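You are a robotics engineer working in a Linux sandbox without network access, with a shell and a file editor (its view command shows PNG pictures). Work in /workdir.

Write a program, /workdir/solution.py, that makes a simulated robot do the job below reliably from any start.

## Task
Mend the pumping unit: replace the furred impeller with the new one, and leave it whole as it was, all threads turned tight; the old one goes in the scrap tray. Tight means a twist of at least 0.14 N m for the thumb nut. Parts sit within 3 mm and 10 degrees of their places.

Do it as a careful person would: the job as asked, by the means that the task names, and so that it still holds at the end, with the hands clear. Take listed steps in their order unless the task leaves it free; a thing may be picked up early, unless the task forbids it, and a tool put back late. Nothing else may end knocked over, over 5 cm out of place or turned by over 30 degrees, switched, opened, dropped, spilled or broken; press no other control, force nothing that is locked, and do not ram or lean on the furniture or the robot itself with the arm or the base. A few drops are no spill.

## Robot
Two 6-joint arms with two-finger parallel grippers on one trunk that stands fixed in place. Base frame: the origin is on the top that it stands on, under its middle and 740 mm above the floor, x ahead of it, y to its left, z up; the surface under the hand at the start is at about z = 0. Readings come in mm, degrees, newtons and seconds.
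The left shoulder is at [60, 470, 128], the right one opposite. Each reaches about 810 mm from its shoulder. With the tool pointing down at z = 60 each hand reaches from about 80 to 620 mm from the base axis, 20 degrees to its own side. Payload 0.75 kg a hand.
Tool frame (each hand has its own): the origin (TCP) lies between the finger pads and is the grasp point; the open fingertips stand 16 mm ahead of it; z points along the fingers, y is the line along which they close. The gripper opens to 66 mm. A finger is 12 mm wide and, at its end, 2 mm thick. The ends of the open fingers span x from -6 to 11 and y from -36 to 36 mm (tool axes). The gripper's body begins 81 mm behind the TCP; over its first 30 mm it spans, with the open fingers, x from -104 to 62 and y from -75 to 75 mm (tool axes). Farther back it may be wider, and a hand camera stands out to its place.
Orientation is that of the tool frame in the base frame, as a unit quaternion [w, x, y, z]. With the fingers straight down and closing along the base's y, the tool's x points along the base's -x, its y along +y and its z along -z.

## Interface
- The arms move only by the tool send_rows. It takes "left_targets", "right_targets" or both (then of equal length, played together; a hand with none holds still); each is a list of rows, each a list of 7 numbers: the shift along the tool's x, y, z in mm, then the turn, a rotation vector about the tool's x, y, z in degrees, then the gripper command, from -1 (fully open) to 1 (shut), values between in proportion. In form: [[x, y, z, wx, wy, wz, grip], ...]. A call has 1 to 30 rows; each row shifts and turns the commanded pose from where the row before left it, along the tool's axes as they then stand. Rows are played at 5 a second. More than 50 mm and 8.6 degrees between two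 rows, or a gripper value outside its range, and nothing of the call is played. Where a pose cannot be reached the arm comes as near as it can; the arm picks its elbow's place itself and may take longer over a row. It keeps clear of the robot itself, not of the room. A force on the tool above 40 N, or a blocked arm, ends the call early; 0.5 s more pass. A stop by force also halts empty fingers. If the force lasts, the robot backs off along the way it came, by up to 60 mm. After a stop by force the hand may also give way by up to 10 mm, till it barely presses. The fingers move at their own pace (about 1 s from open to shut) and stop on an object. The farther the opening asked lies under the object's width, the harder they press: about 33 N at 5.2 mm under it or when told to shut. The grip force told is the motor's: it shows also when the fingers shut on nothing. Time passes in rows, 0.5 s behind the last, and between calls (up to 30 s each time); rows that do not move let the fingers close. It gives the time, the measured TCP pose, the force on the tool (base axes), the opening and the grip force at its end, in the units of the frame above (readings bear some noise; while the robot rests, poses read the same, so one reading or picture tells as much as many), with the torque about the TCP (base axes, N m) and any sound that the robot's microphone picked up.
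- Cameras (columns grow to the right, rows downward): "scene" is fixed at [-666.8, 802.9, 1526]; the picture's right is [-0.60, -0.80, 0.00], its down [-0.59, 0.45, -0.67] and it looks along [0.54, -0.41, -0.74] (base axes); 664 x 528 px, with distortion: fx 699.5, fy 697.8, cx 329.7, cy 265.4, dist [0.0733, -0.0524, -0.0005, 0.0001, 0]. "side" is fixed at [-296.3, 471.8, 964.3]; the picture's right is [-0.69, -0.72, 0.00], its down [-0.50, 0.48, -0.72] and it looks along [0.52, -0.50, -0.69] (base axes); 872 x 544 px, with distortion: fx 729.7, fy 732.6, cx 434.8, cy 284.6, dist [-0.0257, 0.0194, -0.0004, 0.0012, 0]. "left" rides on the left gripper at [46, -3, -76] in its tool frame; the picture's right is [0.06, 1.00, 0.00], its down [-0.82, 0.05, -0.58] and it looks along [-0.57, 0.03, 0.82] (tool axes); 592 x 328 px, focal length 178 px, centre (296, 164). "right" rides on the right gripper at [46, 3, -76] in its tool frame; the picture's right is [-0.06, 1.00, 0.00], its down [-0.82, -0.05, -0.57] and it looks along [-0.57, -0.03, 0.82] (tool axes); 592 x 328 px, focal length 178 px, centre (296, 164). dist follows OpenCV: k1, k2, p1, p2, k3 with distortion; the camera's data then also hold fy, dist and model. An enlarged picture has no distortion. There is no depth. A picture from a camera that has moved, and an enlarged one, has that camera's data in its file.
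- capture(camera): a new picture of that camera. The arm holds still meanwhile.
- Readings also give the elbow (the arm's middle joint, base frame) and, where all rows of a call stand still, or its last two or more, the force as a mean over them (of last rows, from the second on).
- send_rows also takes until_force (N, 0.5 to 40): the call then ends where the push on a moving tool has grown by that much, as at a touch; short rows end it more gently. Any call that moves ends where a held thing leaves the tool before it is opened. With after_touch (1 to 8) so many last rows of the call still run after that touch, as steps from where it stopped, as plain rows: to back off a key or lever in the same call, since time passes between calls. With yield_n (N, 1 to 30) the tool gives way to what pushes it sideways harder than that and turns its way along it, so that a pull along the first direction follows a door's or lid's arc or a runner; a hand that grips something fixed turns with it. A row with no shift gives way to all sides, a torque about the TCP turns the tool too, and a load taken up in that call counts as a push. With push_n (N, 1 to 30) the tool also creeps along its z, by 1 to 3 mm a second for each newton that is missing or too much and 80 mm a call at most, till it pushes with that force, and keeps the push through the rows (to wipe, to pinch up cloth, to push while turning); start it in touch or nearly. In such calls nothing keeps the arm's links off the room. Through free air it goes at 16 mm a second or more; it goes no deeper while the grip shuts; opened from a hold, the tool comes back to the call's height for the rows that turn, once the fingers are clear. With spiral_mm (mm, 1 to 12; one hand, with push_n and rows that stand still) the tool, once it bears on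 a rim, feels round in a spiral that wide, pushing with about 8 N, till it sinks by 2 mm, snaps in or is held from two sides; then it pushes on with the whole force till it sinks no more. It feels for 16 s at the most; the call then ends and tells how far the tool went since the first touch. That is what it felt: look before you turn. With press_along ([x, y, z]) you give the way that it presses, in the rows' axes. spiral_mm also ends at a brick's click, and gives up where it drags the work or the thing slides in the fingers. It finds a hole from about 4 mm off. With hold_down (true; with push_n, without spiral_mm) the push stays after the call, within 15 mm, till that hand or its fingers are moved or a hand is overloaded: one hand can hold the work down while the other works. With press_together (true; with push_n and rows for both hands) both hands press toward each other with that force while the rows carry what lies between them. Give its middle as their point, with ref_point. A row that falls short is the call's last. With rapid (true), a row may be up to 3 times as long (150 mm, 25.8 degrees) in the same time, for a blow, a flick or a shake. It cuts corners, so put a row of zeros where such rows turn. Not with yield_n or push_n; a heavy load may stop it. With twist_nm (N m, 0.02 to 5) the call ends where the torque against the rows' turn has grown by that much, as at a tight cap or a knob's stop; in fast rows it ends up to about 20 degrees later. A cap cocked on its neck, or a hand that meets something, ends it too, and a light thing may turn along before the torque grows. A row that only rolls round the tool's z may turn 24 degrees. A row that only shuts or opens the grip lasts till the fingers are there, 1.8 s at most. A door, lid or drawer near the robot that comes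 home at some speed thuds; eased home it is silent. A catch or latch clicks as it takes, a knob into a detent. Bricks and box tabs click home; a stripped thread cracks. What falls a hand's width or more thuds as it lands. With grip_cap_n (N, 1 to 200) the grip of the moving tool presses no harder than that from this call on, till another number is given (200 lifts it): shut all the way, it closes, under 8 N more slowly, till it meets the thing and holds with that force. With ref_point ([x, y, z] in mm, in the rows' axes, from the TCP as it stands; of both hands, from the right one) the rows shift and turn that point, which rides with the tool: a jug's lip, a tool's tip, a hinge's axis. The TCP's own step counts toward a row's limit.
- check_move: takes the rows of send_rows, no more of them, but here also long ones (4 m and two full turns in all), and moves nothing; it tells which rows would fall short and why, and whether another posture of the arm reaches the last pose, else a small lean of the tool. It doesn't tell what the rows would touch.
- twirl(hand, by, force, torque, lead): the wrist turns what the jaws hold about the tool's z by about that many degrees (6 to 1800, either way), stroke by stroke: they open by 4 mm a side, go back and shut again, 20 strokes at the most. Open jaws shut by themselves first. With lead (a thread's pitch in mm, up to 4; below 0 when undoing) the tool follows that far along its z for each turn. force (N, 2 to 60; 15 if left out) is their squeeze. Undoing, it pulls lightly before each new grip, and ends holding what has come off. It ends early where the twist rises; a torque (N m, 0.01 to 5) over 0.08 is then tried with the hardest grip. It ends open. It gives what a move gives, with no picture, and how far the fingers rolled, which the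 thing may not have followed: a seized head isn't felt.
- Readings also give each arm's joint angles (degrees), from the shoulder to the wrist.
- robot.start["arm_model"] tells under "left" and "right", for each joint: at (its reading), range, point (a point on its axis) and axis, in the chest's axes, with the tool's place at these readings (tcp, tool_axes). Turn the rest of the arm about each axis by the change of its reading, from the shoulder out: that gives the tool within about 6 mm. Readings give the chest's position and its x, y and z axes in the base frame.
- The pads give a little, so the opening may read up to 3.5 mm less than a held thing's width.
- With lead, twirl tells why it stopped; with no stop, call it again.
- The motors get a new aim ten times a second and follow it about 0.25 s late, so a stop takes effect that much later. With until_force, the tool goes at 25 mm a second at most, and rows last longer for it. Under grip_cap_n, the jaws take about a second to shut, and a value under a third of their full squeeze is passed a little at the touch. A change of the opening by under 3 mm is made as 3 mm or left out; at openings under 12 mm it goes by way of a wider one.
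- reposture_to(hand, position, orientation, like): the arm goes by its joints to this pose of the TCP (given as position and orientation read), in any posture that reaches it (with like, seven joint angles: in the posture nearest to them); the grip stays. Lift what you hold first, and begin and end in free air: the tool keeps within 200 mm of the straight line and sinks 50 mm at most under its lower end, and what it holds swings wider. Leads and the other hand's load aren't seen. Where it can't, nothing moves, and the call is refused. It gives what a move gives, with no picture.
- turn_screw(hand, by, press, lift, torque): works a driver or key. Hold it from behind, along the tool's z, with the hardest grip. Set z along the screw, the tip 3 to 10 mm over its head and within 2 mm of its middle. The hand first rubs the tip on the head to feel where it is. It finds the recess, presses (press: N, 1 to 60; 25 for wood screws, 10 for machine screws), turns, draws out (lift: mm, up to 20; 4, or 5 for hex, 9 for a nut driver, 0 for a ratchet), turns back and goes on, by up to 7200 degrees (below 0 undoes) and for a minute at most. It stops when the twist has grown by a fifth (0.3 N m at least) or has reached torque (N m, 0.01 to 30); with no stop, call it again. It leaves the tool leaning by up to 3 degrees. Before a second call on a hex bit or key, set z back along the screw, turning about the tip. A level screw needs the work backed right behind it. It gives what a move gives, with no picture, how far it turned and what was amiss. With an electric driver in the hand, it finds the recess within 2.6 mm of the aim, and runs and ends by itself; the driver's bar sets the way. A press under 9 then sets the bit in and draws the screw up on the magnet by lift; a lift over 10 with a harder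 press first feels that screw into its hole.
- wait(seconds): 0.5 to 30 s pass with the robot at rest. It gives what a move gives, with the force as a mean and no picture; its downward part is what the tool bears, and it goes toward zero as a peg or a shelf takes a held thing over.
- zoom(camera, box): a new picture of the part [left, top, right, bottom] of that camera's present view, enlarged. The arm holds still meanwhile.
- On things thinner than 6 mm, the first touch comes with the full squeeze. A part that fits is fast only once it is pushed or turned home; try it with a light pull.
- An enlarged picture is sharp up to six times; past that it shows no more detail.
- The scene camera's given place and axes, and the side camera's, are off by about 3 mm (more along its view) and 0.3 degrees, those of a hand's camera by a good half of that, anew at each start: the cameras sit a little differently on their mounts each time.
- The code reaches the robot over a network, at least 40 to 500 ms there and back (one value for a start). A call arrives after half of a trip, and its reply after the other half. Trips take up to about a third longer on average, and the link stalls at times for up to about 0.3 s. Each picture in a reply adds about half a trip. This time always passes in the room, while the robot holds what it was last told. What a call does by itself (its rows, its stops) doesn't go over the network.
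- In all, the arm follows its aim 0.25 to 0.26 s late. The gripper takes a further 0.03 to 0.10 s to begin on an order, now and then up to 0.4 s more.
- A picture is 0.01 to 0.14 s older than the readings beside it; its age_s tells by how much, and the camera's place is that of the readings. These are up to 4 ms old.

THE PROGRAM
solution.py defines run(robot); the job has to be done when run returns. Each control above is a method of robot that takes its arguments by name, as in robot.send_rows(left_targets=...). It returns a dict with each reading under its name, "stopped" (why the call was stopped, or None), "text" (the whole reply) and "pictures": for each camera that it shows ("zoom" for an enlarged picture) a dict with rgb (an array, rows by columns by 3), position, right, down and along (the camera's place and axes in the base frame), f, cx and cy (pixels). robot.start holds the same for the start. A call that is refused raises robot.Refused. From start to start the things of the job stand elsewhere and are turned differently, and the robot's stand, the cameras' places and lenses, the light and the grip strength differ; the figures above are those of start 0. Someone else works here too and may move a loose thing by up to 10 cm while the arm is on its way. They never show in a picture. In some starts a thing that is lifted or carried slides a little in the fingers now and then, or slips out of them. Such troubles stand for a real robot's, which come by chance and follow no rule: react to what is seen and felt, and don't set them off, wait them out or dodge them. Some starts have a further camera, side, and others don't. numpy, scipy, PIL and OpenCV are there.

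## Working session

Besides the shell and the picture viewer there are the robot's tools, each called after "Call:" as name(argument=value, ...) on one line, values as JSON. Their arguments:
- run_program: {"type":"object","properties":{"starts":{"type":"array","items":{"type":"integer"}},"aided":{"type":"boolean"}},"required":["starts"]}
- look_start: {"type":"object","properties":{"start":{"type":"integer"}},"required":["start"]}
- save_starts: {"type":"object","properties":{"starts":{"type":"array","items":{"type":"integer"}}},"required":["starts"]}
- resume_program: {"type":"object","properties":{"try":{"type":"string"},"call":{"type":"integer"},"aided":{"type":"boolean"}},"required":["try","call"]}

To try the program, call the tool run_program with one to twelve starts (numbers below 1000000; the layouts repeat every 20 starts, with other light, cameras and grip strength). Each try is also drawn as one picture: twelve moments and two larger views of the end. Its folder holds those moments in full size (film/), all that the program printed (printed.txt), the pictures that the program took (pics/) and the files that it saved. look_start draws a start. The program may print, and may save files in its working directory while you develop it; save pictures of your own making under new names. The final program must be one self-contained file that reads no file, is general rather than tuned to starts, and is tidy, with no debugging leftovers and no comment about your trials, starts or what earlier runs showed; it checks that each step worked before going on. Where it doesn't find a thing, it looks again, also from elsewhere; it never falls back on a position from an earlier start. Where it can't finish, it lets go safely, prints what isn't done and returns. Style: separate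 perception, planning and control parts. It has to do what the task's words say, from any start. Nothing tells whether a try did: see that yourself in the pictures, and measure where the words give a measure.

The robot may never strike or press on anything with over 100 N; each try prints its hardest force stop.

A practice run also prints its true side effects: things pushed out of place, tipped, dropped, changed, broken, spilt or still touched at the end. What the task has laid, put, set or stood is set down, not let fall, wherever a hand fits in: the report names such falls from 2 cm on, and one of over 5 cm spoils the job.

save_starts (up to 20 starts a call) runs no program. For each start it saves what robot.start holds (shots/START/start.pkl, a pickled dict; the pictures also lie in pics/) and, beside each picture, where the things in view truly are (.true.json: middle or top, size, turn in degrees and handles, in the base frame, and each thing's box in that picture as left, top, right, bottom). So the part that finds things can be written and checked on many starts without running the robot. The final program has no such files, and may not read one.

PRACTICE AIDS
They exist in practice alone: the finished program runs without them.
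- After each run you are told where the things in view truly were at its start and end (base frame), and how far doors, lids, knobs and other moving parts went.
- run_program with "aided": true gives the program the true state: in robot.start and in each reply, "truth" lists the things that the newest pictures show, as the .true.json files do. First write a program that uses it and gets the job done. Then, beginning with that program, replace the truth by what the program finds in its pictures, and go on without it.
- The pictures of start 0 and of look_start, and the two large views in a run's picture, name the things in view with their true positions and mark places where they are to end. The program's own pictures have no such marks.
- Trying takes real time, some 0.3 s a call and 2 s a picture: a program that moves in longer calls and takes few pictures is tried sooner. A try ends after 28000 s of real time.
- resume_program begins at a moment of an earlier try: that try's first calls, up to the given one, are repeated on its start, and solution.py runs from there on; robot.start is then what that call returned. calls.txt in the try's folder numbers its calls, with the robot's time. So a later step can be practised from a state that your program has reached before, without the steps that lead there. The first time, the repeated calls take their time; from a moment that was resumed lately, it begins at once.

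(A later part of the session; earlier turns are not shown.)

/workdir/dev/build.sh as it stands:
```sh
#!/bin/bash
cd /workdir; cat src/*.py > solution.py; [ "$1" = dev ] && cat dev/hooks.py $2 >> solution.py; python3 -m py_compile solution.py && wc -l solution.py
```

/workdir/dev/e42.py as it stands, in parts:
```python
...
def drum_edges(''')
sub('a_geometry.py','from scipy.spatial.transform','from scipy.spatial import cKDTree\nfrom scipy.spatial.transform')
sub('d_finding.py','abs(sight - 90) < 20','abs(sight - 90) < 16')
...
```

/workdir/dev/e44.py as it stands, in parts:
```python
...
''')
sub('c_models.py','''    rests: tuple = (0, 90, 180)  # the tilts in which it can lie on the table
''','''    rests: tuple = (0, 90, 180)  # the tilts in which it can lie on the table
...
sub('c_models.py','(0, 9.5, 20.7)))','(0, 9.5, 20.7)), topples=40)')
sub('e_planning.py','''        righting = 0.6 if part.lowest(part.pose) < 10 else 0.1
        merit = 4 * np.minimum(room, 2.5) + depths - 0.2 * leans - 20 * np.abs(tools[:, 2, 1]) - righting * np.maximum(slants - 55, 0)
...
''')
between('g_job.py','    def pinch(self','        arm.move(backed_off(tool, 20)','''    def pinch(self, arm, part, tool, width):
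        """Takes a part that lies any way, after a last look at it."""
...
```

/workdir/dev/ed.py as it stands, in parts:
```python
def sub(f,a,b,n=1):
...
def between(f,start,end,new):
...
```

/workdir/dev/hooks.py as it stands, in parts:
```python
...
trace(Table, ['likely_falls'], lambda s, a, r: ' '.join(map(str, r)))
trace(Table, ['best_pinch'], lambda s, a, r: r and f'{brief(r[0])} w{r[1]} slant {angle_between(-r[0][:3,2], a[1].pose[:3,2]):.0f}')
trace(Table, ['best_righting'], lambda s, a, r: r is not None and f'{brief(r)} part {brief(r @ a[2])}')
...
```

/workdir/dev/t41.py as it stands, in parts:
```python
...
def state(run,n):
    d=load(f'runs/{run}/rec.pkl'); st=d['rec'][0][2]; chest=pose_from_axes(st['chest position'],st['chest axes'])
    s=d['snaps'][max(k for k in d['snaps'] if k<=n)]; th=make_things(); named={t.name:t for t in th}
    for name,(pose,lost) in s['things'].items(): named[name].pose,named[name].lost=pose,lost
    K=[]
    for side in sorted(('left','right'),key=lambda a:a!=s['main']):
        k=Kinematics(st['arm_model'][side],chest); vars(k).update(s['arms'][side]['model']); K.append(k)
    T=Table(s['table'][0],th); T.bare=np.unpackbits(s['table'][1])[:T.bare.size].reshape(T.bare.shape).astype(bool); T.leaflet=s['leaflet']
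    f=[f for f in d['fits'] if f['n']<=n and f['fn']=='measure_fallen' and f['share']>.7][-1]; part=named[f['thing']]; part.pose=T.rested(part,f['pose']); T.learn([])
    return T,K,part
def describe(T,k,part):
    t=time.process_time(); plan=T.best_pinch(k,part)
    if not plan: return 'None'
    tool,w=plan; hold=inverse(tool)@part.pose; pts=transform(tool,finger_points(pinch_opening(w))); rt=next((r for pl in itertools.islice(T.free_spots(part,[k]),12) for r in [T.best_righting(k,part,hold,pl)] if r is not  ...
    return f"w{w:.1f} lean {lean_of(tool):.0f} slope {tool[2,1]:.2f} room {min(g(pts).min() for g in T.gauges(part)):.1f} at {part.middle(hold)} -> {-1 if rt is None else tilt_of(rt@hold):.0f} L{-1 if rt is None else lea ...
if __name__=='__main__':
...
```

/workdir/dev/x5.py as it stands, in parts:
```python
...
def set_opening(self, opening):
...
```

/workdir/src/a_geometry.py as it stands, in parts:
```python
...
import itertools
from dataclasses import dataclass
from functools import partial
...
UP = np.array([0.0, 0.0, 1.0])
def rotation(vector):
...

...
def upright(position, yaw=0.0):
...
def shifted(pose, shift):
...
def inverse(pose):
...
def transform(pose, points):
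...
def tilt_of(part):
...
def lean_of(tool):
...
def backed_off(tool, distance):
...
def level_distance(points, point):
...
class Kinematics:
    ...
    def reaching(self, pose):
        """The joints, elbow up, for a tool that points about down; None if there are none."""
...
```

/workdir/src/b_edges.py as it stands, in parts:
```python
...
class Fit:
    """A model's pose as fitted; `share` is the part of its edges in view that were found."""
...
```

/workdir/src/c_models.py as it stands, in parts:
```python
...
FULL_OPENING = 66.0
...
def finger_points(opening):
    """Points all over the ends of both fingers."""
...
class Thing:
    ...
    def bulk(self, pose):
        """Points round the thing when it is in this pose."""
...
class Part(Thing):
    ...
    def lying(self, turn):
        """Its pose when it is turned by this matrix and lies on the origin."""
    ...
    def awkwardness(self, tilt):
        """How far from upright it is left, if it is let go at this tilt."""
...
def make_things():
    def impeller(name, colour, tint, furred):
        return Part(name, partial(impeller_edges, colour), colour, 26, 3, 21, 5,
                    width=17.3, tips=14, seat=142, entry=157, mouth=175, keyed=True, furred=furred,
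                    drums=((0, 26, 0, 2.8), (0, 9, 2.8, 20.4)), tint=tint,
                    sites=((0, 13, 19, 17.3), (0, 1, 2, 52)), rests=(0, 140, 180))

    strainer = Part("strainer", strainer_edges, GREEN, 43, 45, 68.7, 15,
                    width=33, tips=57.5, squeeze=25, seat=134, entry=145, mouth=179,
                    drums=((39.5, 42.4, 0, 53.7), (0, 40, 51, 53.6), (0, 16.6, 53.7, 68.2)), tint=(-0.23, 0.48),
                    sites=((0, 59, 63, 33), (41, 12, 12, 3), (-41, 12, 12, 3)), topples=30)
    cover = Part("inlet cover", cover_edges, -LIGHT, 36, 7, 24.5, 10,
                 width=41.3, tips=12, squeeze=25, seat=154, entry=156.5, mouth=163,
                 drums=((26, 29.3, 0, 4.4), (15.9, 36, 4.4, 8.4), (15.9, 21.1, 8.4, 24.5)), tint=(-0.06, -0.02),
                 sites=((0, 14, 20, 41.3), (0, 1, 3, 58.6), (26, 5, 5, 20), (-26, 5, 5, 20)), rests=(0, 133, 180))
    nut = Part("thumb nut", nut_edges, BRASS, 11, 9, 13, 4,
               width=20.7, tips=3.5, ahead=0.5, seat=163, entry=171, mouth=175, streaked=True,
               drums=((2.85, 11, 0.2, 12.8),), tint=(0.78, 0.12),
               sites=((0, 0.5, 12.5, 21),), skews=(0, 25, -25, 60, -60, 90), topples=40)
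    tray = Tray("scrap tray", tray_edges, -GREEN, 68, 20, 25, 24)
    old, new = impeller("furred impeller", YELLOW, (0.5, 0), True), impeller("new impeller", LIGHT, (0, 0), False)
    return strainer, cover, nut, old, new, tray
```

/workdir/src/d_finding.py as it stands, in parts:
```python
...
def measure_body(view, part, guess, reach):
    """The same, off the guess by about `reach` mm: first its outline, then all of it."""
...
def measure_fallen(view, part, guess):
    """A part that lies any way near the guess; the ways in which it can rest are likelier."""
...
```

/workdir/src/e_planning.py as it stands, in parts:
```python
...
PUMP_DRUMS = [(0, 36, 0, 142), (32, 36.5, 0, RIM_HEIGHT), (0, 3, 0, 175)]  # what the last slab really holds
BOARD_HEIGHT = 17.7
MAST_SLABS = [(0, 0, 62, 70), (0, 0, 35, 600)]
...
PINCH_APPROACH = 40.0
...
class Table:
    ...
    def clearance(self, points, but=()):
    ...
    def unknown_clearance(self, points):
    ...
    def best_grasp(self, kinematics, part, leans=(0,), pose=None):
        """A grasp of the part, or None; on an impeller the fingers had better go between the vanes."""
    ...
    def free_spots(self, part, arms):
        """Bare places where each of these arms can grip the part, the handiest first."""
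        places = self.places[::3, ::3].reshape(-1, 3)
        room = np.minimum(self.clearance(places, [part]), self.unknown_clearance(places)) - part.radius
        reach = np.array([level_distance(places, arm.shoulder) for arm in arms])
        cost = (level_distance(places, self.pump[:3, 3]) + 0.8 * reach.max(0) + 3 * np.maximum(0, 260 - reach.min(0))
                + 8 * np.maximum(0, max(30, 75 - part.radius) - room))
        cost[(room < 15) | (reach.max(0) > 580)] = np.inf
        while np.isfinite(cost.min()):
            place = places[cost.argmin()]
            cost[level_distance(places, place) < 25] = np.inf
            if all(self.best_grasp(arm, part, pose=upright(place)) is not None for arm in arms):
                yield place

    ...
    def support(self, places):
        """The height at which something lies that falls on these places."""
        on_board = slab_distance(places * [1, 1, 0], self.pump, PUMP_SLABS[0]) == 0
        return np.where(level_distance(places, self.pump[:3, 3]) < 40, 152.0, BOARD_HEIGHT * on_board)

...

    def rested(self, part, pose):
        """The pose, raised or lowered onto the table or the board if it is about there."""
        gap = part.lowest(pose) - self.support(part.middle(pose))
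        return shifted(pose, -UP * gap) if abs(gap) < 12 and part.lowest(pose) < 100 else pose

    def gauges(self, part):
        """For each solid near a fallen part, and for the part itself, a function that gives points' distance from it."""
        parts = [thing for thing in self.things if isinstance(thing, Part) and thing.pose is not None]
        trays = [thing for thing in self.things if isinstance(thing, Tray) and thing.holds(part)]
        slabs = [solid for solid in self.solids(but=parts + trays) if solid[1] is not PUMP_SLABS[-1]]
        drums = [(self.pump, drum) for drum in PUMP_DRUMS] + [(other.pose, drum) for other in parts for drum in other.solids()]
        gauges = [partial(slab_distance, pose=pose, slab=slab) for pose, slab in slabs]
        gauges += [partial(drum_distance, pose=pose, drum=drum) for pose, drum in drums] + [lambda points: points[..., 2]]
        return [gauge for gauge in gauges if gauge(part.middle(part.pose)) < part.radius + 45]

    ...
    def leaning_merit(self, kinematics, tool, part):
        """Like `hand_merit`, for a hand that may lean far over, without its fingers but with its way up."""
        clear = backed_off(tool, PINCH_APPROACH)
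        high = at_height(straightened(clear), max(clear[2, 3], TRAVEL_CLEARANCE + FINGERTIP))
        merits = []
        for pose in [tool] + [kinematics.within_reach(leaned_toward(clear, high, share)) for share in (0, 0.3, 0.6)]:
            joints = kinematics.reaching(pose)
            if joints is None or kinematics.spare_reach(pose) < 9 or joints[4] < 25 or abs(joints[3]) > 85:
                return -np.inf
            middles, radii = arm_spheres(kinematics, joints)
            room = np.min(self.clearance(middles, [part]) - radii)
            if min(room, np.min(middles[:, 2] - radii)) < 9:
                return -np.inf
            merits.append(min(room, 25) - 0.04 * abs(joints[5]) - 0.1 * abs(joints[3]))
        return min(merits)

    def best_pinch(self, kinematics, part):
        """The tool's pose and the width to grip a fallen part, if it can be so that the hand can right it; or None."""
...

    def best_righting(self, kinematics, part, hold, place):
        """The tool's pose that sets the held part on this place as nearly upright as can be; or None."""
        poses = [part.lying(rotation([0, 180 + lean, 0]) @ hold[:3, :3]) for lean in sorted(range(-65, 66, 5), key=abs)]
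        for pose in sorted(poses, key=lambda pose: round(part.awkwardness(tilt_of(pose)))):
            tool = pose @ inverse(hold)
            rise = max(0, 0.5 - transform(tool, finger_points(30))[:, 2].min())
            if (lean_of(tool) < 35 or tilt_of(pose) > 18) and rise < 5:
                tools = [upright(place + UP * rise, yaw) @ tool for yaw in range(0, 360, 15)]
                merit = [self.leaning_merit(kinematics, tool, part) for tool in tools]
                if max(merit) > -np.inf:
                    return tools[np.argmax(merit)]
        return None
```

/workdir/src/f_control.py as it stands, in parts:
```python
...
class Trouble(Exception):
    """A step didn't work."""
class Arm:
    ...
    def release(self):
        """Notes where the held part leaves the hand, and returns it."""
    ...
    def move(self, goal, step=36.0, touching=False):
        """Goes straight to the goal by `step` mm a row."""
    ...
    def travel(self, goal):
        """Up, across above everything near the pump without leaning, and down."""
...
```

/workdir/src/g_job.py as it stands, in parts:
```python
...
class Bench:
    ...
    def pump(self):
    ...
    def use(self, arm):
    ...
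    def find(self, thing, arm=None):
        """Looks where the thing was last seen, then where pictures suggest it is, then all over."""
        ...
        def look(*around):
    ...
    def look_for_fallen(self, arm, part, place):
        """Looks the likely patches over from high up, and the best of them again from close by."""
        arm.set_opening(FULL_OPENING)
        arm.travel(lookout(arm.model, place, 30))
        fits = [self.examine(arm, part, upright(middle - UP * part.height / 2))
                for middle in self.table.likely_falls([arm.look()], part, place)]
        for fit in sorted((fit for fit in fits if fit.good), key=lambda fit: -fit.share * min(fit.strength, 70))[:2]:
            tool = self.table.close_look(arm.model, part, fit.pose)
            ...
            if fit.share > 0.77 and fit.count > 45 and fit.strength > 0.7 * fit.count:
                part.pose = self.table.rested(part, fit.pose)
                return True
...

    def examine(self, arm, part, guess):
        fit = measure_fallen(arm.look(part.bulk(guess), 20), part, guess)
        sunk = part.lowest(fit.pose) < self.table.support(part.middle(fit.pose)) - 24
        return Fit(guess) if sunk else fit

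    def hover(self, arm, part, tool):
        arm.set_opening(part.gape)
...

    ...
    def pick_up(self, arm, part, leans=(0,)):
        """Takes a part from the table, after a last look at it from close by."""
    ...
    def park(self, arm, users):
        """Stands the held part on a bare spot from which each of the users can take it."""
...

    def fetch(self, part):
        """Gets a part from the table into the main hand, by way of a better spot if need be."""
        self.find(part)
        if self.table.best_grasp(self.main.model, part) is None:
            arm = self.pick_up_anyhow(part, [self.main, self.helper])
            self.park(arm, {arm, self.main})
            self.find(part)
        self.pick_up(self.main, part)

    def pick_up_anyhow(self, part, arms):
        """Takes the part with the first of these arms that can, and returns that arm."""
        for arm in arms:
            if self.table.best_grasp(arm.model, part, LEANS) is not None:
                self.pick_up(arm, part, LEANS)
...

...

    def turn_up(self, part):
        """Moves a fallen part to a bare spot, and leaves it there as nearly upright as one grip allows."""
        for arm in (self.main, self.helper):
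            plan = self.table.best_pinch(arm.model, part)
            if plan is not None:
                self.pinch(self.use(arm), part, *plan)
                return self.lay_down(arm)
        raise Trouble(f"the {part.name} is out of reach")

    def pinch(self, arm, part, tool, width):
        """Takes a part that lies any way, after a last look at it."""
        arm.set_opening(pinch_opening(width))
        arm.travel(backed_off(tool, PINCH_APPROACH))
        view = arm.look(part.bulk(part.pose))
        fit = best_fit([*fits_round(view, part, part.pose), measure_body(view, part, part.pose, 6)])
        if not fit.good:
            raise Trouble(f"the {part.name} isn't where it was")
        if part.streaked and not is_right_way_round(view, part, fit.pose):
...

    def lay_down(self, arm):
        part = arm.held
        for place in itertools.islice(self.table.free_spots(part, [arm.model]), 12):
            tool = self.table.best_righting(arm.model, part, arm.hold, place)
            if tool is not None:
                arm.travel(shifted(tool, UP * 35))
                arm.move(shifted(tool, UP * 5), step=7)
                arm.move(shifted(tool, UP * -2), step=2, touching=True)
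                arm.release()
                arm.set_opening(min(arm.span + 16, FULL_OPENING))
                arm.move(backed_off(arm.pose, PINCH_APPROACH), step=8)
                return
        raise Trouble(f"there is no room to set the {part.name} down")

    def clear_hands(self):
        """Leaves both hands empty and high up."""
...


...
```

View /workdir/pics/m.png

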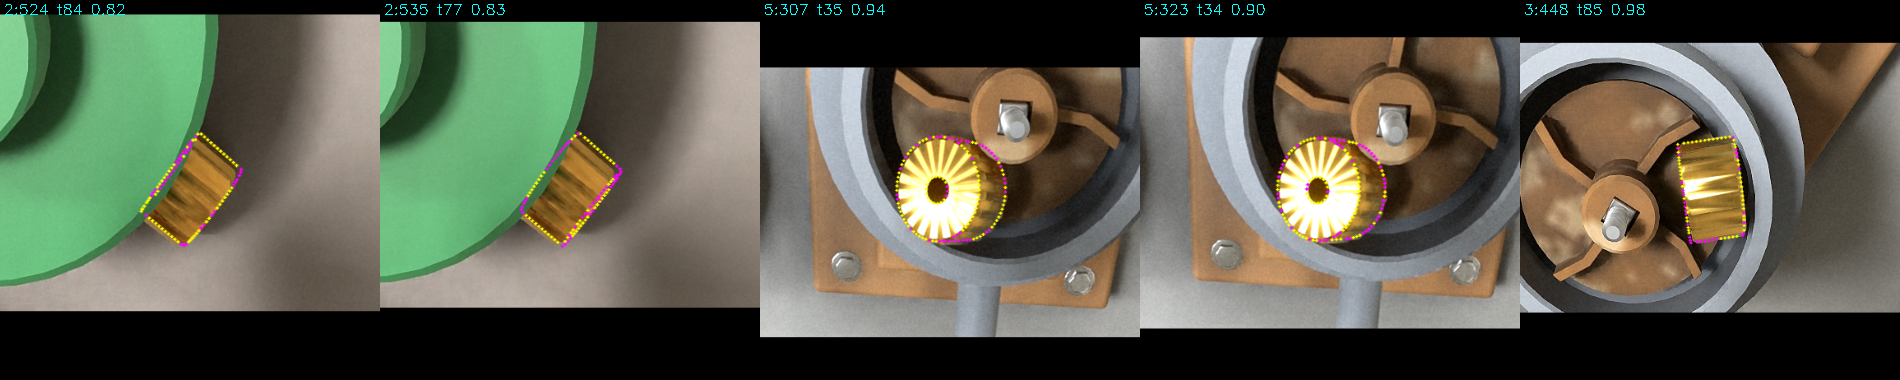

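```bash
cd /workdir && cat > /tmp/e7.py <<'E'
import sys; sys.path.insert(0,'dev')
from ed import *
sub('c_models.py','drums=((2.85, 11, 0.2, 12.8),)','drums=((2.85, 10.6, 0, 13),)')
sub('e_planning.py','< 40, 152.0, BOARD_HEIGHT * on_board)','< 40, DISC_HEIGHT, BOARD_HEIGHT * on_board)')
sub('e_planning.py','BOARD_HEIGHT = 17.7','BOARD_HEIGHT, DISC_HEIGHT = 17.7, 144.8')
between('e_planning.py','    def rested(self','    def gauges(','''    def rested(self, part, fit, eye):
        """The fit, slid along the line of sight onto the table or the board, or up out of the pump; a bad one if it is sunk deep."""
        middle, lowest = part.middle(fit.pose), part.lowest(fit.pose)
        support = self.support(middle)
        on_pump = support > BOARD_HEIGHT
        gap = lowest - support if on_pump or lowest > support / 2 else lowest
        if gap < -17:
            return Fit(fit.pose)
        slide = (middle - eye) * gap / (eye - middle)[2]
        return replace(fit, pose=shifted(fit.pose, slide)) if gap < (0 if on_pump else 10) else fit

''')
sub('a_geometry.py','from dataclasses import dataclass','from dataclasses import dataclass, replace')
sub('g_job.py','part.pose = self.table.rested(part, fit.pose)','part.pose = fit.pose')
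between('g_job.py','    def examine(','    def hover(','''    def examine(self, arm, part, guess):
        view = arm.look(part.bulk(guess), 20)
        return self.table.rested(part, measure_fallen(view, part, guess), view.eye)

''')
sub('g_job.py','''measure_body(view, part, part.pose, 6)])
''','''measure_body(view, part, part.pose, 6)])
        fit = self.table.rested(part, fit, view.eye)
''')
sub('e_planning.py','''                + 8 * np.maximum(0, max(30, 75 - part.radius) - room))''','''                + 8 * np.maximum(0, (120 if part.lost else max(30, 75 - part.radius)) - room))''')
sub('e_planning.py','"""Bare places where each of these arms can grip the part, the handiest first."""','"""Bare places where each of these arms can grip the part, the handiest first. Righting it takes more room."""')
between('g_job.py','    def fetch(self','    def pick_up_anyhow','''    def fetch(self, part):
        """Gets a part from the table into the main hand, by way of a better spot if need be."""
        self.find(part)
        if self.table.best_grasp(self.main.model, part) is None:
            self.relocate(part)
            self.find(part)
        self.pick_up(self.main, part)

    def relocate(self, part):
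        arm = self.pick_up_anyhow(part, [self.main, self.helper])
        self.park(arm, {arm, self.main})

''')
between('g_job.py','    def turn_up(self','    def pinch(self','''    def turn_up(self, part):
        """Moves a fallen part to a bare spot, as nearly upright as one grip allows; or else moves what hems it in."""
        for arm in (self.main, self.helper):
            plan = self.table.best_pinch(arm.model, part)
            if plan is not None:
                self.pinch(self.use(arm), part, *plan)
                return self.lay_down(arm)
        for other in self.things:
            if isinstance(other, Part) and other.lies_about and not (other.lost or other.furred):
                if level_distance(other.place, part.middle(part.pose)) < other.radius + part.radius + 40:
                    self.find(other)
                    return self.relocate(other)
        raise Trouble(f"the {part.name} is out of reach")

''')
sub('dev/t41.py',"part.pose=T.rested(part,f['pose'])","part.pose=T.rested(part,Fit(f['pose']),f['cam'][:3,3]).pose; part.lost=True")
E
python3 /tmp/e7.py; python3 dev/t41.py 044_start2:81,117,406 044_start3:266,448,477,312 044_start4:86,347 > /tmp/a.txt & python3 dev/t41.py 044_start5:307,323 044_start6:251,260 044_start4:813,861 042_start4:496 042_start6:347 042_start10:349; wait; cat /tmp/a.txt
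```

```text
044_start5 307 thumb [-11.61 -15.78 156.17] t35 w21.0 lean 20 slope -0.28 room 1.1 at [ 0.8 -0.  19. ] -> 0 L20 2s
044_start5 323 thumb [-11.5  -15.99 156.14] t34 w21.0 lean 19 slope -0.28 room 1.0 at [ 0.8  0.  19. ] -> 0 L20 2s
044_start6 251 thumb [ 12.22 -13.18 155.52] t89 w12.0 lean 15 slope 0.02 room 2.3 at [ 3.8 -0.  24. ] -> 90 L0 3s
044_start6 260 thumb [ 11.92 -12.81 155.52] t89 w12.0 lean 15 slope 0.02 room 2.4 at [ 3.8  0.  24. ] -> 90 L0 3s
044_start4 813 new i [91.58 85.09 10.02] t179 w52.0 lean 11 slope 0.00 room 4.3 at [ 2.24 -0.   18.86] -> 135 L35 3s
044_start4 861 new i [166.3   34.03  13.37] t136 w52.0 lean 26 slope -0.00 room 4.5 at [-4.66 -0.   13.08] -> 75 L35 2s
042_start4 496 thumb [-19.35  -6.44 158.45] t136 w21.0 lean 22 slope 0.35 room 0.6 at [ 0.8 -0.  19. ] -> 95 L55 2s
042_start6 347 thumb [-12.87  15.62 155.99] t147 w21.0 lean 16 slope -0.27 room 0.4 at [ 6.8  2.5 16. ] -> 105 L45 2s
042_start10 349 thumb [-14.6   13.25 153.84] t165 w21.0 lean 10 slope -0.13 room 2.0 at [ 3.8  0.  19. ] -> 105 L55 3s
044_start2 81 inlet [167.86  79.14  12.39] t180 w20.0 lean 40 slope 0.01 room 2.4 at [ -3.86 -26.    19.55] -> 75 L65 2s
044_start2 117 inlet [ 41.59 218.14  12.38] t180 w20.0 lean 40 slope -0.00 room 2.4 at [-3.86 26.   19.55] -> 75 L65 2s
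044_start2 406 thumb [ 66.42 257.53  10.84] t92 w21.0 lean 12 slope 0.00 room 3.9 at [ 3.8  0.  10. ] -> 25 L55 2s
044_start3 266 thumb [-15.62 -11.24 155.73] t87 w12.0 lean 6 slope 0.05 room 2.0 at [ 0.8  0.  22. ] -> 90 L0 3s
044_start3 448 thumb [ 15.71  15.29 156.89] t85 w12.0 lean 5 slope 0.09 room 1.9 at [ 3.8  0.  22. ] -> 90 L0 3s
044_start3 477 thumb [ 14.74  12.81 156.19] t83 w21.0 lean 3 slope 0.00 room 2.1 at [ 6.8  0.  14. ] -> 40 L40 4s
044_start3 312 thumb [150.22  95.78  10.8 ] t92 w21.0 lean 12 slope 0.00 room 3.9 at [ 3.8  0.  10. ] -> 85 L5 2s
044_start4 86 inlet [115.32  32.11  12.68] t179 w20.0 lean 40 slope 0.02 room 2.4 at [-3.86 26.   19.55] -> 105 L35 4s
044_start4 347 thumb [-120.75   46.21   10.64] t90 w24.1 lean 10 slope 0.00 room 3.8 at [ 3.8 -0.  10. ] -> 85 L5 3s
```

```bash
cd /workdir && cat > dev/t45.py <<'E'
import sys; sys.path.insert(0,'dev')
from t41 import *
for run,n in (('044_start3',312),('044_start4',86)):
    T,K,part=state(run,n); k=K[0]; tool,w=T.best_pinch(k,part); hold=inverse(tool)@part.pose; print(T.pump[:3,3],T.leaflet[:3,3],[(t.name[:4],t.place) for t in T.things if t.lies_about])
    for pl in itertools.islice(T.free_spots(part,[k]),6):
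        r=T.best_righting(k,part,hold,pl); print(pl,T.clearance(pl,[part]).round(),T.unknown_clearance(pl[None]).round(),r is not None and (round(tilt_of(r@hold)),round(lean_of(r))))
    for lean in (-50,-40,-30,30,40,50):
        pose=part.lying(rotation([0,180+lean,0])@hold[:3,:3]); t=pose@inverse(hold); print(lean,round(tilt_of(pose)),transform(t,finger_points(30))[:,2].min().round(1),end=' | ')
    print()
E
python3 dev/t45.py
```

```text
[193.16 103.3    0.  ] [424. 488. 132.] [('stra', array([241.9 , 273.57,   0.68])), ('inle', array([ 29.54, 183.64,   0.  ])), ('thum', array([337.71, 195.93,  11.  ])), ('new ', array([128.9 , -85.03,   0.  ])), ('scra', array([ 308.16, -157.04,    0.  ]))]
[420. 140.   0.] 133.0 [124.] (85, 5)
[420.  50.   0.] 139.0 [128.] (85, 5)
[435. 110.   0.] 160.0 [125.] (85, 5)
[435.  80.   0.] 173.0 [125.] (85, 5)
[390. 170.   0.] 109.0 [107.] (85, 5)
[405. 110.   0.] 147.0 [105.] (85, 5)
-50 130 4.6 | -40 120 4.6 | -30 110 4.5 | 30 50 4.7 | 40 40 4.0 | 50 30 3.3 | 
[192.1   95.92   0.  ] [376. 400. 132.] [('stra', array([226.09, 273.43,   0.87])), ('inle', array([307.42, 127.78,  24.93])), ('new ', array([249.91, -81.33,   0.  ])), ('scra', array([ 272.38, -241.68,    0.  ]))]
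[405.  35.   0.] 147.0 [155.] (105, 35)
[405.   5.   0.] 147.0 [155.] (100, 40)
[390.  65.   0.] 125.0 [170.] (110, 30)
[420.  65.   0.] 126.0 [140.] (105, 35)
[375.  35.   0.] 117.0 [185.] (100, 40)
[435.  35.   0.] 157.0 [125.] (105, 35)
-50 90 28.5 | -40 100 29.3 | -30 110 29.2 | 30 170 20.2 | 40 180 16.7 | 50 170 20.1 | 
```

```bash
cd /workdir && cat > /tmp/e8.py <<'E'
import sys; sys.path.insert(0,'dev')
from ed import *
between('e_planning.py','        cost = (level_distance(places, self.pump[:3, 3]) + 0.8','        cost[(room < 15)','''        wanted, spacing = (100, 60) if part.lost else (max(30, 75 - part.radius), 25)
        cost = (level_distance(places, self.pump[:3, 3]) + 0.8 * reach.max(0) + 3 * np.maximum(0, 260 - reach.min(0))
                + 8 * np.maximum(0, wanted - room))
''')
sub('e_planning.py','level_distance(places, place) < 25] = np.inf','level_distance(places, place) < spacing] = np.inf')
sub('e_planning.py','joints[4] < 25','joints[4] < 15')
between('e_planning.py','    def best_righting(self',None,'''    def best_righting(self, kinematics, part, hold):
        """The tool's pose that sets the held part on a bare spot as nearly upright as can be; or None."""
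        poses = [part.lying(rotation([0, 180 + lean, 0]) @ hold[:3, :3]) for lean in sorted(range(-65, 66, 5), key=abs)]
        poses.sort(key=lambda pose: round(part.awkwardness(tilt_of(pose))))
        for pose, place in itertools.product(poses, itertools.islice(self.free_spots(part, [kinematics]), 12)):
            tool = pose @ inverse(hold)
            rise = max(0, 0.5 - transform(tool, finger_points(30))[:, 2].min())
            if (lean_of(tool) < 35 or tilt_of(pose) > 18) and rise < 5:
                tools = [upright(place + UP * rise, yaw) @ tool for yaw in range(0, 360, 15)]
                merit = [self.leaning_merit(kinematics, tool, part) for tool in tools]
                if max(merit) > -np.inf:
                    return tools[np.argmax(merit)]
        return None
''')
between('g_job.py','    def lay_down(self','    def clear_hands','''    def lay_down(self, arm):
        tool = self.table.best_righting(arm.model, arm.held, arm.hold)
        if tool is None:
            raise Trouble(f"there is no room to set the {arm.held.name} down")
        arm.travel(shifted(tool, UP * 35))
        arm.move(shifted(tool, UP * 5), step=7)
        arm.move(shifted(tool, UP * -2), step=2, touching=True)
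        arm.release()
        arm.set_opening(min(arm.span + 16, FULL_OPENING))
        arm.move(backed_off(arm.pose, PINCH_APPROACH), step=8)

''')
sub('dev/t41.py',"rt=next((r for pl in itertools.islice(T.free_spots(part,[k]),12) for r in [T.best_righting(k,part,hold,pl)] if r is not None),None)","rt=T.best_righting(k,part,hold)")
sub('dev/t41.py',"{time.process_time()-t:.0f}s","{None if rt is None else rt[:2,3]} {None if rt is None else k.reaching(rt).round()} {time.process_time()-t:.0f}s")
E
python3 /tmp/e8.py; python3 dev/t41.py 044_start2:81,406 044_start3:477,312 044_start4:86,347 > /tmp/a.txt & python3 dev/t41.py 044_start4:813,861,452 042_start4:496 042_start6:347 042_start10:349; wait; cat /tmp/a.txt
```

```text
044_start4 813 new i [91.58 85.09 10.02] t179 w52.0 lean 11 slope 0.00 room 4.3 at [ 2.24 -0.   18.86] -> 110 L60 [225.   410.22] [ 34.   9. 152.  47.  70. 162.] 6s
044_start4 861 new i [166.3   34.03  13.37] t136 w52.0 lean 26 slope -0.00 room 4.5 at [-4.66 -0.   13.08] -> 50 L60 [225.   408.65] [ 34.  10. 152.  48.  69. 163.] 5s
044_start4 452 thumb [  37.94 -223.04    7.33] t175 w21.0 lean 29 slope 0.08 room 4.4 at [ 0.8 -0.  16. ] -> 95 L55 [ 62.78 143.27] [-119.   20.  128.  -61.   66. -148.] 7s
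042_start4 496 thumb [-19.35  -6.44 158.45] t136 w21.0 lean 22 slope 0.35 room 0.6 at [ 0.8 -0.  19. ] -> 95 L55 [181.92 297.45] [ -94.   13.  142.  -47.   69. -160.] 7s
042_start6 347 thumb [-12.87  15.62 155.99] t147 w21.0 lean 16 slope -0.27 room 0.4 at [ 6.8  2.5 16. ] -> 105 L45 [104.79 194.1 ] [-102.   20.  121.  -32.   76.   31.] 12s
042_start10 349 thumb [-14.6   13.25 153.84] t165 w21.0 lean 10 slope -0.13 room 2.0 at [ 3.8  0.  19. ] -> 105 L55 [309.46 404.46] [ 10.  26. 114.  28.  89. 161.] 7s
044_start2 81 inlet [167.86  79.14  12.39] t180 w20.0 lean 40 slope 0.01 room 2.4 at [-3.86 26.   19.55] -> 75 L65 [315.12 338.04] [ -46.   35.  100.  -28.  101. -162.] 3s
044_start2 406 thumb [ 66.42 257.53  10.84] t92 w21.0 lean 12 slope 0.00 room 3.9 at [ 3.8  0.  10. ] -> 25 L55 [289.25 339.25] [ -4.  24. 121.  38.  78. 152.] 4s
044_start3 477 thumb [ 14.74  12.81 156.19] t83 w21.0 lean 3 slope 0.00 room 2.1 at [ 6.8  0.  14. ] -> 25 L55 [ 97.43 275.  ] [-123.   11.  145.  -48.   67. -159.] 7s
044_start3 312 thumb [150.22  95.78  10.8 ] t92 w21.0 lean 12 slope 0.00 room 3.9 at [ 3.8  0.  10. ] -> 85 L5 [407.06 152.94] [-43.  28.  92.  -1.  53.   3.] 9s
044_start4 86 inlet [115.32  32.11  12.68] t179 w20.0 lean 40 slope 0.02 room 2.4 at [-3.86 26.   19.55] -> 75 L65 [101.24 227.81] [-109.   25.  121.  -38.   90. -160.] 4s
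044_start4 347 thumb [-120.75   46.21   10.64] t90 w24.1 lean 10 slope 0.00 room 3.8 at [ 3.8 -0.  10. ] -> 85 L5 [376.46 -12.52] [-57.  49.  53.  -1.  72.   3.] 10s
```

```bash
cd /workdir && sed -i "s/trace(Table, \['best_righting'\].*/trace(Table, ['best_righting'], lambda s, a, r: r is not None and f'{brief(r)} part {brief(r @ a[2])}')/" dev/hooks.py && sed -i "s/w{r\[1\]} slant/w{r[1]:.0f} slant/" dev/hooks.py && dev/build.sh dev dev/x5.py
```

```text
2260 solution.py
```

Call:
run_program(starts=[2,3,5,6,28,30], aided=true)

```text
start 2: the program ran to its end; ended at 993 s after 303 calls; force stops 0; side effects: none; picture: runs/045_start2/film.png
truly, at the start (base frame, mm): new impeller middle [94.0, -108.0, 11.0], turned -62.0 degrees; inlet cover middle [200.0, 50.0, 166.0], turned -90.0 degrees; strainer middle [200.0, 50.0, 168.0], turned -90.0 degrees; scrap top [264.0, -276.0, 4.0], turned -60.0 degrees; scrap tray middle [264.0, -276.0, 13.0], turned -60.0 degrees; leaflet middle [516.0, 339.0, 133.0], turned -97.0 degrees
truly, at the end (base frame, mm): new impeller middle [94.0, -108.0, 11.0], turned -62.0 degrees; thumb nut middle [200.0, 50.0, 169.0], turned -90.0 degrees; inlet cover middle [287.0, 379.0, 12.0], turned -177.0 degrees; strainer middle [175.0, 226.0, 34.0], turned -60.0 degrees; furred impeller middle [200.0, 50.0, 152.0], turned -90.0 degrees; scrap top [264.0, -275.0, 4.0], turned -60.0 degrees; leaflet middle [516.0, 339.0, 133.0], turned -97.0 degrees; scrap tray middle [264.0, -275.0, 13.0], turned -60.0 degrees
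Trouble: the fingers missed the inlet cover.
Trouble: the fingers missed the inlet cover.
RESULT inlet cover False
calls 303 sim 992.5 real 1407 cpu 425

start 3: the program ran to its end; ended at 397 s after 152 calls; force stops 0; side effects: none; picture: runs/045_start3/film.png
truly, at the start (base frame, mm): new impeller middle [136.0, -87.0, 11.0], turned 81.0 degrees; inlet cover middle [200.0, 100.0, 166.0], turned -90.0 degrees; strainer middle [200.0, 100.0, 168.0], turned -90.0 degrees; scrap top [318.0, -160.0, 4.0], turned -65.0 degrees; leaflet middle [446.0, 476.0, 133.0], turned -101.0 degrees; scrap tray middle [318.0, -160.0, 13.0], turned -65.0 degrees
truly, at the end (base frame, mm): new impeller middle [136.0, -87.0, 11.0], turned 81.0 degrees; thumb nut middle [200.0, 100.0, 169.0], turned -90.0 degrees; inlet cover middle [-71.0, 52.0, 12.0], turned 92.0 degrees; strainer middle [248.0, 270.0, 34.0], turned -60.0 degrees; furred impeller middle [200.0, 100.0, 152.0], turned -90.0 degrees; scrap top [318.0, -160.0, 4.0], turned -65.0 degrees
Trouble: row 1 steps farther than a row can; nothing moved.
Trouble: row 1 steps farther than a row can; nothing moved.
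RESULT inlet cover False
calls 150 sim 396.4 real 593 cpu 158

start 5: the program ran to its end; ended at 743 s after 319 calls; force stops 0; side effects: none; picture: runs/045_start5/film.png
truly, at the start (base frame, mm): new impeller middle [286.0, 6.0, 11.0], turned 38.0 degrees; inlet cover middle [150.0, 50.0, 166.0], turned -90.0 degrees; strainer middle [150.0, 50.0, 168.0], turned -90.0 degrees; scrap top [69.0, -218.0, 4.0], turned -76.0 degrees; leaflet middle [453.0, 352.0, 133.0], turned -97.0 degrees; scrap tray middle [69.0, -218.0, 13.0], turned -76.0 degrees
truly, at the end (base frame, mm): new impeller middle [286.0, 6.0, 11.0], turned 38.0 degrees; thumb nut middle [139.0, 34.0, 156.0], turned -136.0 degrees; inlet cover middle [40.0, 237.0, 12.0], turned -66.0 degrees; strainer middle [138.0, 221.0, 34.0], turned -59.0 degrees; furred impeller middle [150.0, 50.0, 153.0], turned -89.0 degrees; scrap top [69.0, -218.0, 4.0], turned -76.0 degrees; leaflet middle [453.0, 352.0, 133.0], turned -97.0 degrees; scrap tray middle [69.0, -218.0, 13.0], turned -76.0 degrees
RESULT inlet cover True
Trouble: the fingers missed the thumb nut.
Trouble: the thumb nut is nowhere to be seen.
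RESULT thumb nut False
calls 319 sim 742.4 real 1094 cpu 315

start 6: the program ran to its end; ended at 1681 s after 623 calls; force stops 0; side effects: cp furred was dropped, not set down; picture: runs/045_start6/film.png
truly, at the start (base frame, mm): new impeller middle [183.0, 89.0, 11.0], turned 50.0 degrees; inlet cover middle [300.0, 100.0, 166.0], turned -90.0 degrees; strainer middle [300.0, 100.0, 168.0], turned -90.0 degrees; scrap top [313.0, -129.0, 4.0], turned -92.0 degrees; scrap tray middle [313.0, -129.0, 13.0], turned -92.0 degrees
truly, at the end (base frame, mm): new impeller middle [305.0, 416.0, 11.0], turned -168.0 degrees; thumb nut middle [120.0, 200.0, 7.0], turned -96.0 degrees; inlet cover middle [517.0, 22.0, 12.0], turned -86.0 degrees; strainer middle [205.0, 323.0, 34.0], turned -79.0 degrees; furred impeller middle [69.0, 162.0, 11.0], turned -123.0 degrees; scrap top [315.0, -135.0, 4.0], turned -91.0 degrees; leaflet middle [525.0, 462.0, 133.0], turned -104.0 degrees
RESULT inlet cover True
RESULT thumb nut True
RESULT thumb nut True
RESULT thumb nut True
Trouble: the furred impeller slipped out of the fingers.
RESULT furred impeller True
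Trouble: the fingers missed the new impeller.
RESULT new impeller True
calls 623 sim 1671.5 real 2044 cpu 486

start 28: the program ran to its end; ended at 1523 s after 618 calls; force stops 1, the hardest at 51 N; side effects: cp furred was dropped, not set down; picture: runs/045_start28/film.png
truly, at the start (base frame, mm): new impeller middle [118.0, -172.0, 11.0], turned -97.0 degrees; inlet cover middle [200.0, 0.0, 166.0], turned -90.0 degrees; strainer middle [200.0, 0.0, 168.0], turned -90.0 degrees; scrap top [233.0, -327.0, 4.0], turned -73.0 degrees; leaflet middle [416.0, 348.0, 133.0], turned -82.0 degrees; scrap tray middle [233.0, -327.0, 13.0], turned -73.0 degrees
truly, at the end (base frame, mm): new impeller middle [562.0, -75.0, 11.0], turned 164.0 degrees; thumb nut middle [147.0, 217.0, 7.0], turned 102.0 degrees; inlet cover middle [438.0, -173.0, 12.0], turned 171.0 degrees; strainer middle [221.0, -173.0, 34.0], turned -105.0 degrees; furred impeller middle [76.0, 90.0, 11.0], turned -90.0 degrees; scrap top [233.0, -327.0, 4.0], turned -73.0 degrees; leaflet middle [416.0, 348.0, 133.0], turned -82.0 degrees; scrap tray middle [233.0, -327.0, 13.0], turned -73.0 degrees
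RESULT inlet cover True
RESULT thumb nut True
RESULT thumb nut True
RESULT thumb nut True
RESULT furred impeller True
Trouble: the fingers missed the new impeller.
Trouble: the fingers missed the new impeller.
RESULT new impeller False
calls 618 sim 1522.8 real 1959 cpu 546

start 30: the program ran to its end; ended at 874 s after 359 calls; force stops 0; side effects: none; picture: runs/045_start30/film.png
truly, at the start (base frame, mm): new impeller middle [283.0, -71.0, 11.0], turned -70.0 degrees; inlet cover middle [200.0, 100.0, 166.0], turned -90.0 degrees; strainer middle [200.0, 100.0, 168.0], turned -90.0 degrees; scrap top [99.0, -193.0, 4.0], turned -63.0 degrees; leaflet middle [524.0, 327.0, 133.0], turned -99.0 degrees; scrap tray middle [99.0, -193.0, 13.0], turned -63.0 degrees
truly, at the end (base frame, mm): new impeller middle [283.0, -71.0, 11.0], turned -70.0 degrees; thumb nut middle [79.0, 266.0, 10.0], turned -38.0 degrees; inlet cover middle [357.0, 375.0, 12.0], turned -133.0 degrees; strainer middle [238.0, 287.0, 34.0], turned -56.0 degrees; furred impeller middle [200.0, 100.0, 153.0], turned -90.0 degrees; scrap top [99.0, -193.0, 4.0], turned -63.0 degrees; leaflet middle [528.0, 334.0, 133.0], turned -98.0 degrees; scrap tray middle [99.0, -193.0, 13.0], turned -63.0 degrees
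RESULT inlet cover True
Trouble: the fingers missed the thumb nut.
Trouble: the fingers missed the thumb nut.
RESULT thumb nut False
calls 359 sim 873.5 real 1184 cpu 303
```

```bash
cd /workdir; python3 dev/rec.py '045_*' | cut -c1-520; grep -h -B9 "pinch raised" runs/045_start{2,5,28,30}/log.txt | grep "refit\|shut\|move\|raised" | sed 's/  */ /g' | cut -c1-140
```

```text
== 045_start2
63 inlet: [91 z28 t179 0.92/209 T 391,-327 z0 t180] w20 L39 s140 ->75 [128 z27 t180 0.92/209 T 382,-50 z0 t180] w20 L40 s140 ->75 [160 z24 t180 0.91/207 T 294,366 z0 t180] w20 L40 s140 ->75 [192 z24 t180 0.93/210 T 304,373 z0 t180] w20 L40 s140 ->75 [223 z24 t180 0.92/209 T 305,382 z0 t180] w20 L40 s140 ->75 [254 z24 t180 0.93/211 T 287,379 z0 t180] w20 L40 s140 !fingers missed [283 z24 t180 0.93/211 T 287,379 z0 t180] w20 L40 s140 !fingers missed = False TRUE [287.0, 379.0] z0.0 y-177.0 t180
== 045_start3
64 inlet: [92 z24 t180 0.89/200 T -71,52 z0 t180] w20 L40 s140 [124 z24 t180 0.88/199 T -71,52 z0 t180] w20 L40 s140 = False TRUE [-71.0, 52.0] z0.0 y92.0 t180
== 045_start5
66 inlet: = True TRUE [40.0, 237.0] z0.0 y-66.0 t0
156 thumb: [199 z154 t38 0.88/120 T 140,33 z143 t36] w21 L22 s20 !fingers missed !is nowhere to  = False TRUE [139.0, 34.0] z143.0 y-136.0 t31
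== 045_start6
77 inlet: = True TRUE [517.0, 22.0] z0.0 y-86.0 t0
160 thumb: [187 z8 t89 0.99/80 T 306,-16 z-3 t90] w24 L41 s126 ->25 = True TRUE [128.0, 210.0] z0.0 y11.0 t0
241 thumb: [259 z160 t88 1.00/124 T 287,117 z141 t91] w12 L2 s90 ->90 [290 z1 t90 0.93/108 T 125,203 z-3 t90] w21 L10 s80 ->25 = True TRUE [117.0, 200.0] z0.0 y-179.0 t180
340 thumb: [359 z11 t89 0.94/89 T 211,108 z0 t90] w12 L20 s90 ->90 [391 z12 t92 1.00/78 T 122,205 z-4 t90] w21 L12 s80 ->25 = True TRUE [120.0, 200.0] z0.0 y-96.0 t0
441 furre: [468 z20 t136 0.99/104 T -26,81 z-19 t135] w52 L52 s170 ->110 !slipped out of = True TRUE [69.0, 162.0] z0.0 y-123.0 t0
516 new: [529 z16 t179 0.95/88] w52 L40 s140 !fingers missed [556 z23 t178 1.00/72 T 383,-30 z0 t180] w52 L42 s140 ->95 [588 z23 t136 0.99/95 T 291,381 z-19 t135] w52 L46 s90 ->35 = True TRUE [305.0, 416.0] z0.0 y-168.0 t0
== 045_start28
76 inlet: [92 z6 t120 0.43/107 T 411,-27 z0 t180] w20 L39 s140 ->75 [125 z25 t180 0.93/212] w20 L40 s140 ->75 = True TRUE [438.0, -173.0] z0.0 y171.0 t0
219 thumb: [235 z20 t0 0.00/0 T 213,15 z142 t71] w12 L22 s90 ->90 [265 z11 t89 0.92/90 T 435,-322 z-4 t90] w21 L39 s50 ->15 = True TRUE [437.0, -323.0] z0.0 y-56.0 t0
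309 thumb: [350 z20 t0 0.00/0 T 190,14 z140 t90] w21 L9 s80 ->30 = True TRUE [422.0, -26.0] z0.0 y-99.0 t0
409 thumb: [430 z12 t90 0.99/122 T 115,38 z-3 t90] w21 L34 s120 ->85 [465 z16 t93 0.95/119 T 150,222 z-3 t90] w21 L43 s50 ->20 = True TRUE [147.0, 217.0] z0.0 y102.0 t0
534 furre: = True TRUE [76.0, 90.0] z0.0 y-90.0 t0
566 new: [580 z140 t133 0.44/46 T 562,-75 z0 t180] w52 L4 s150 !fingers missed [601 z-8 t0 0.00/0 T 562,-75 z0 t180] w52 L5 s130 !fingers missed = False TRUE [562.0, -75.0] z0.0 y164.0 t180
== 045_start30
64 inlet: = True TRUE [357.0, 375.0] z0.0 y-133.0 t0
194 thumb: [213 z156 t88 1.00/99 T 186,87 z142 t90] w12 L15 s90 ->90 [243 z13 t89 0.93/74 T 403,4 z-3 t90] w21 L13 s80 ->25 [276 z14 t177 0.93/119 T 85,262 z0 t180] w21 L37 s140 ->85 [310 z13 t92 0.95/82 T 83,266 z0 t90] w21 L32 s60 !fingers missed [339 z12 t93 0.89/88 T 79,266 z0 t90] w21 L33 s60 !fingers missed = False TRUE [79.0, 266.0] z0.0 y-38.0 t90
 269 886.9 move l err [-29. -1.4 43.8 -5.8 2.4 6. ] at <234.7 408.9 72.1 y-166.7 t143.2> F[-4.1 1.5 1.8] tw -0.04 o 28.2 q6 82 
 271 890.0 shut l 25 at <235.0 408.9 72.2 y-166.3 t143.1> F[1.1 2.7 1.7] tw 0.01 o 0.0 q6 81 
 273 894.3 move l err [-20.4 -0.4 50. -6.2 -0.4 6.2] at <190.4 405.8 154.0 y-159.8 t143.3> F[ 3.3 -3.1 -5.5] tw -0.03 o 28.9 q6 70 
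 273 894.3 pinch raised Trouble('the fingers missed the inlet cover')
 297 985.6 move l err [-17.8 -11.1 21.9 3.5 -1. -2.8] at <237.4 390.6 50.2 y-149.4 t137.3> F[-1.6 -0.5 4.9] tw 0.03 o 28.6 q6 45 
 299 988.7 shut l 25 at <237.8 391.5 49.8 y-149.4 t137.3> F[ 0.4 -0.1 2.1] tw -0.08 o 0.0 q6 45 
 301 992.5 move l err [-17.7 -12. 19.7 3.3 -1.7 -3.1] at <197.2 364.0 98.2 y-152.2 t134.1> F[ 2. -1.5 -7.4] tw -0.01 o 28.9 q6 47 
 301 992.5 pinch raised Trouble('the fingers missed the inlet cover')
 202 455.5 move l err [-1.6 0.1 1.8 0.2 -0.2 0.1] at <118.8 44.4 215.6 y9.7 t157.7> F[ 0.7 -10.6 3.4] tw -0.01 o 29.9 q6 -102 
 203 455.5 * refit <137.6 28.9 157.7 y-157.0 t38.5> 1.00/100 moved [-2.8 0.1 3.8]
 204 458.0 move l err [-1.6 0.3 1.6 -0.3 -0.1 -0. ] at <121.6 39.6 200.7 y9.6 t157.4> F[-0.5 -1.4 4.5] tw -0.03 o 29.9 q6 -103 
 205 460.6 move l err [-0.2 -1. 0.8 -0.3 0. 0. ] at <128.8 33.2 181.4 y9.7 t157.5> F[-0.6 -1.7 4.4] tw 0.01 o 29.9 q6 -103 
 207 463.8 move l err [-0.1 0.5 1.2 0. 0.1 0.2] at <129.4 34.2 180.0 y9.9 t157.8> F[-0.1 -0.8 3.7] tw 0.03 o 29.9 q6 -103 
 209 466.2 shut l 200.00 at <129.9 34.3 179.6 y9.7 t157.6> F[-0.4 -0.6 5.9] tw -0.00 o 0.0 q6 -103 
 211 470.4 move l err [ 1.5 -0.3 -1.5 0.5 0.1 0.2] at <119.7 44.0 215.2 y9.9 t157.9> F[ 0.7 0.1 -5.7] tw 0.00 o 29.9 q6 -102 
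 211 470.4 pinch raised Trouble('the fingers missed the thumb nut')
 583 1457.1 move r err [-0. -0.1 -0.2 -0.1 -0.1 0.1] at <197.8 -12.7 224.5 y168.9 t175.7> F[ 0.3 -0.5 2.7] tw 0.01 o 60.9 q6 -91 
 584 1457.1 * refit <214.0 -9.9 172.7 y-57.6 t152.2> 0.61/44 moved [ 8.7 6.2 -3.6]
 585 1460.1 move r err [-0.9 1.2 0.4 -0.1 -0.1 0.2] at <207.1 -5.5 201.6 y169.0 t175.7> F[-0.3 0.8 3.5] tw -0.00 o 60.9 q6 -91 
 586 1462.8 move r err [-0.1 -1. -3.1 -0.4 0.5 -0.2] at <209.3 -8.0 178.1 y168.6 t176.2> F[ 4.7 15.6 3.5] tw -0.00 o 60.9 q6 -91 
 588 1466.0 move r err [ 1.1 -0.3 1. -0.1 0.1 0. ] at <210.7 -7.3 180.2 y168.8 t175.9> F[3. 8.3 2.1] tw -0.00 o 60.9 q6 -91 
 590 1468.8 shut r 200.00 at <210.7 -7.5 179.9 y168.8 t175.7> F[2.1 5.2 0.1] tw 0.01 o 0.0 q6 -91 
 592 1473.1 move r err [ 1.1 -1.3 1.8 -0.1 0. 0. ] at <208.6 -8.3 221.6 y168.9 t175.9> F[ -4.2 -14.6 -6.6] tw 0.03 o 61.2 q6 -92 
 592 1473.1 pinch raised Trouble('the fingers missed the new impeller')
 604 1502.6 move r err [ 0.3 0.2 -3. -0.4 0.3 -0.2] at <206.9 -10.4 218.7 y37.5 t174.9> F[ 5.5 16.5 6.5] tw -0.04 o 60.9 q6 38 
 605 1502.6 * refit <196.8 -7.7 162.7 y54.9 t137.8> 0.82/59 moved [ -2.9 7.9 -10.9]
 606 1505.7 move r err [ 1. -1.5 0.4 -0.1 0.2 -0.1] at <202.8 -5.8 194.5 y37.5 t175.1> F[ 6.5 16.9 5. ] tw 0.02 o 60.9 q6 38 
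 607 1508.4 move r err [ 0.8 0.8 1.5 0.3 -0. 0. ] at <201.3 -4.5 175.7 y37.7 t175.5> F[ 6.3 15.8 5.4] tw 0.04 o 60.9 q6 38 
 612 1515.9 move r err [-1.3 -0.1 3.2 0.4 -0.2 0.2] at <199.1 -5.5 175.4 y37.8 t175.8> F[1.1 3.8 8.2] tw 0.03 o 60.9 q6 38 
 614 1518.7 shut r 200.00 at <198.5 -4.7 174.7 y37.7 t175.5> F[-1.1 0.1 2.6] tw 0.02 o 2.4 q6 39 
 616 1522.8 move r err [-1.3 -0.9 3.7 0.5 -0.2 -0.1] at <196.1 -1.5 218.7 y38.4 t176.0> F[ -5.5 -15.5 -7.2] tw 0.03 o 60.9 q6 39 
 616 1522.8 pinch raised Trouble('the fingers missed the new impeller')
 324 800.7 move l err [ 8.1 8.4 18.5 0. 0.2 0. ] at <97.5 272.5 34.3 y43.8 t148.3> F[0. 0.3 3.6] tw -0.03 o 30.1 q6 -55 
 326 803.1 shut l 200.00 at <97.3 271.7 34.3 y44.0 t148.1> F[ 4.1 -0.7 5.5] tw -0.02 o 0.0 q6 -55 
 328 807.0 move l err [ 9.2 8.4 18.4 -0.6 0.1 -0.2] at <121.7 295.2 86.3 y43.5 t147.7> F[-0.5 -1.3 -6.6] tw 0.00 o 30.1 q6 -58 
 328 807.0 pinch raised Trouble('the fingers missed the thumb nut')
 353 867.2 move l err [11.1 15.1 25.8 0.3 5.1 3.1] at <96.6 278.9 41.3 y54.6 t144.0> F[0.1 2. 3.4] tw 0.01 o 30.1 q6 -59 
 355 869.7 shut l 200.00 at <96.8 278.6 41.1 y54.5 t144.1> F[0.2 0.2 3.4] tw -0.05 o 0.0 q6 -58 
 357 873.5 move l err [15.1 15.5 24. -0.6 5.1 3. ] at <127.2 311.8 97.3 y57.1 t140.3> F[-0. -1.5 -7. ] tw -0.00 o 30.1 q6 -61 
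 357 873.5 pinch raised Trouble('the fingers missed the thumb nut')
```

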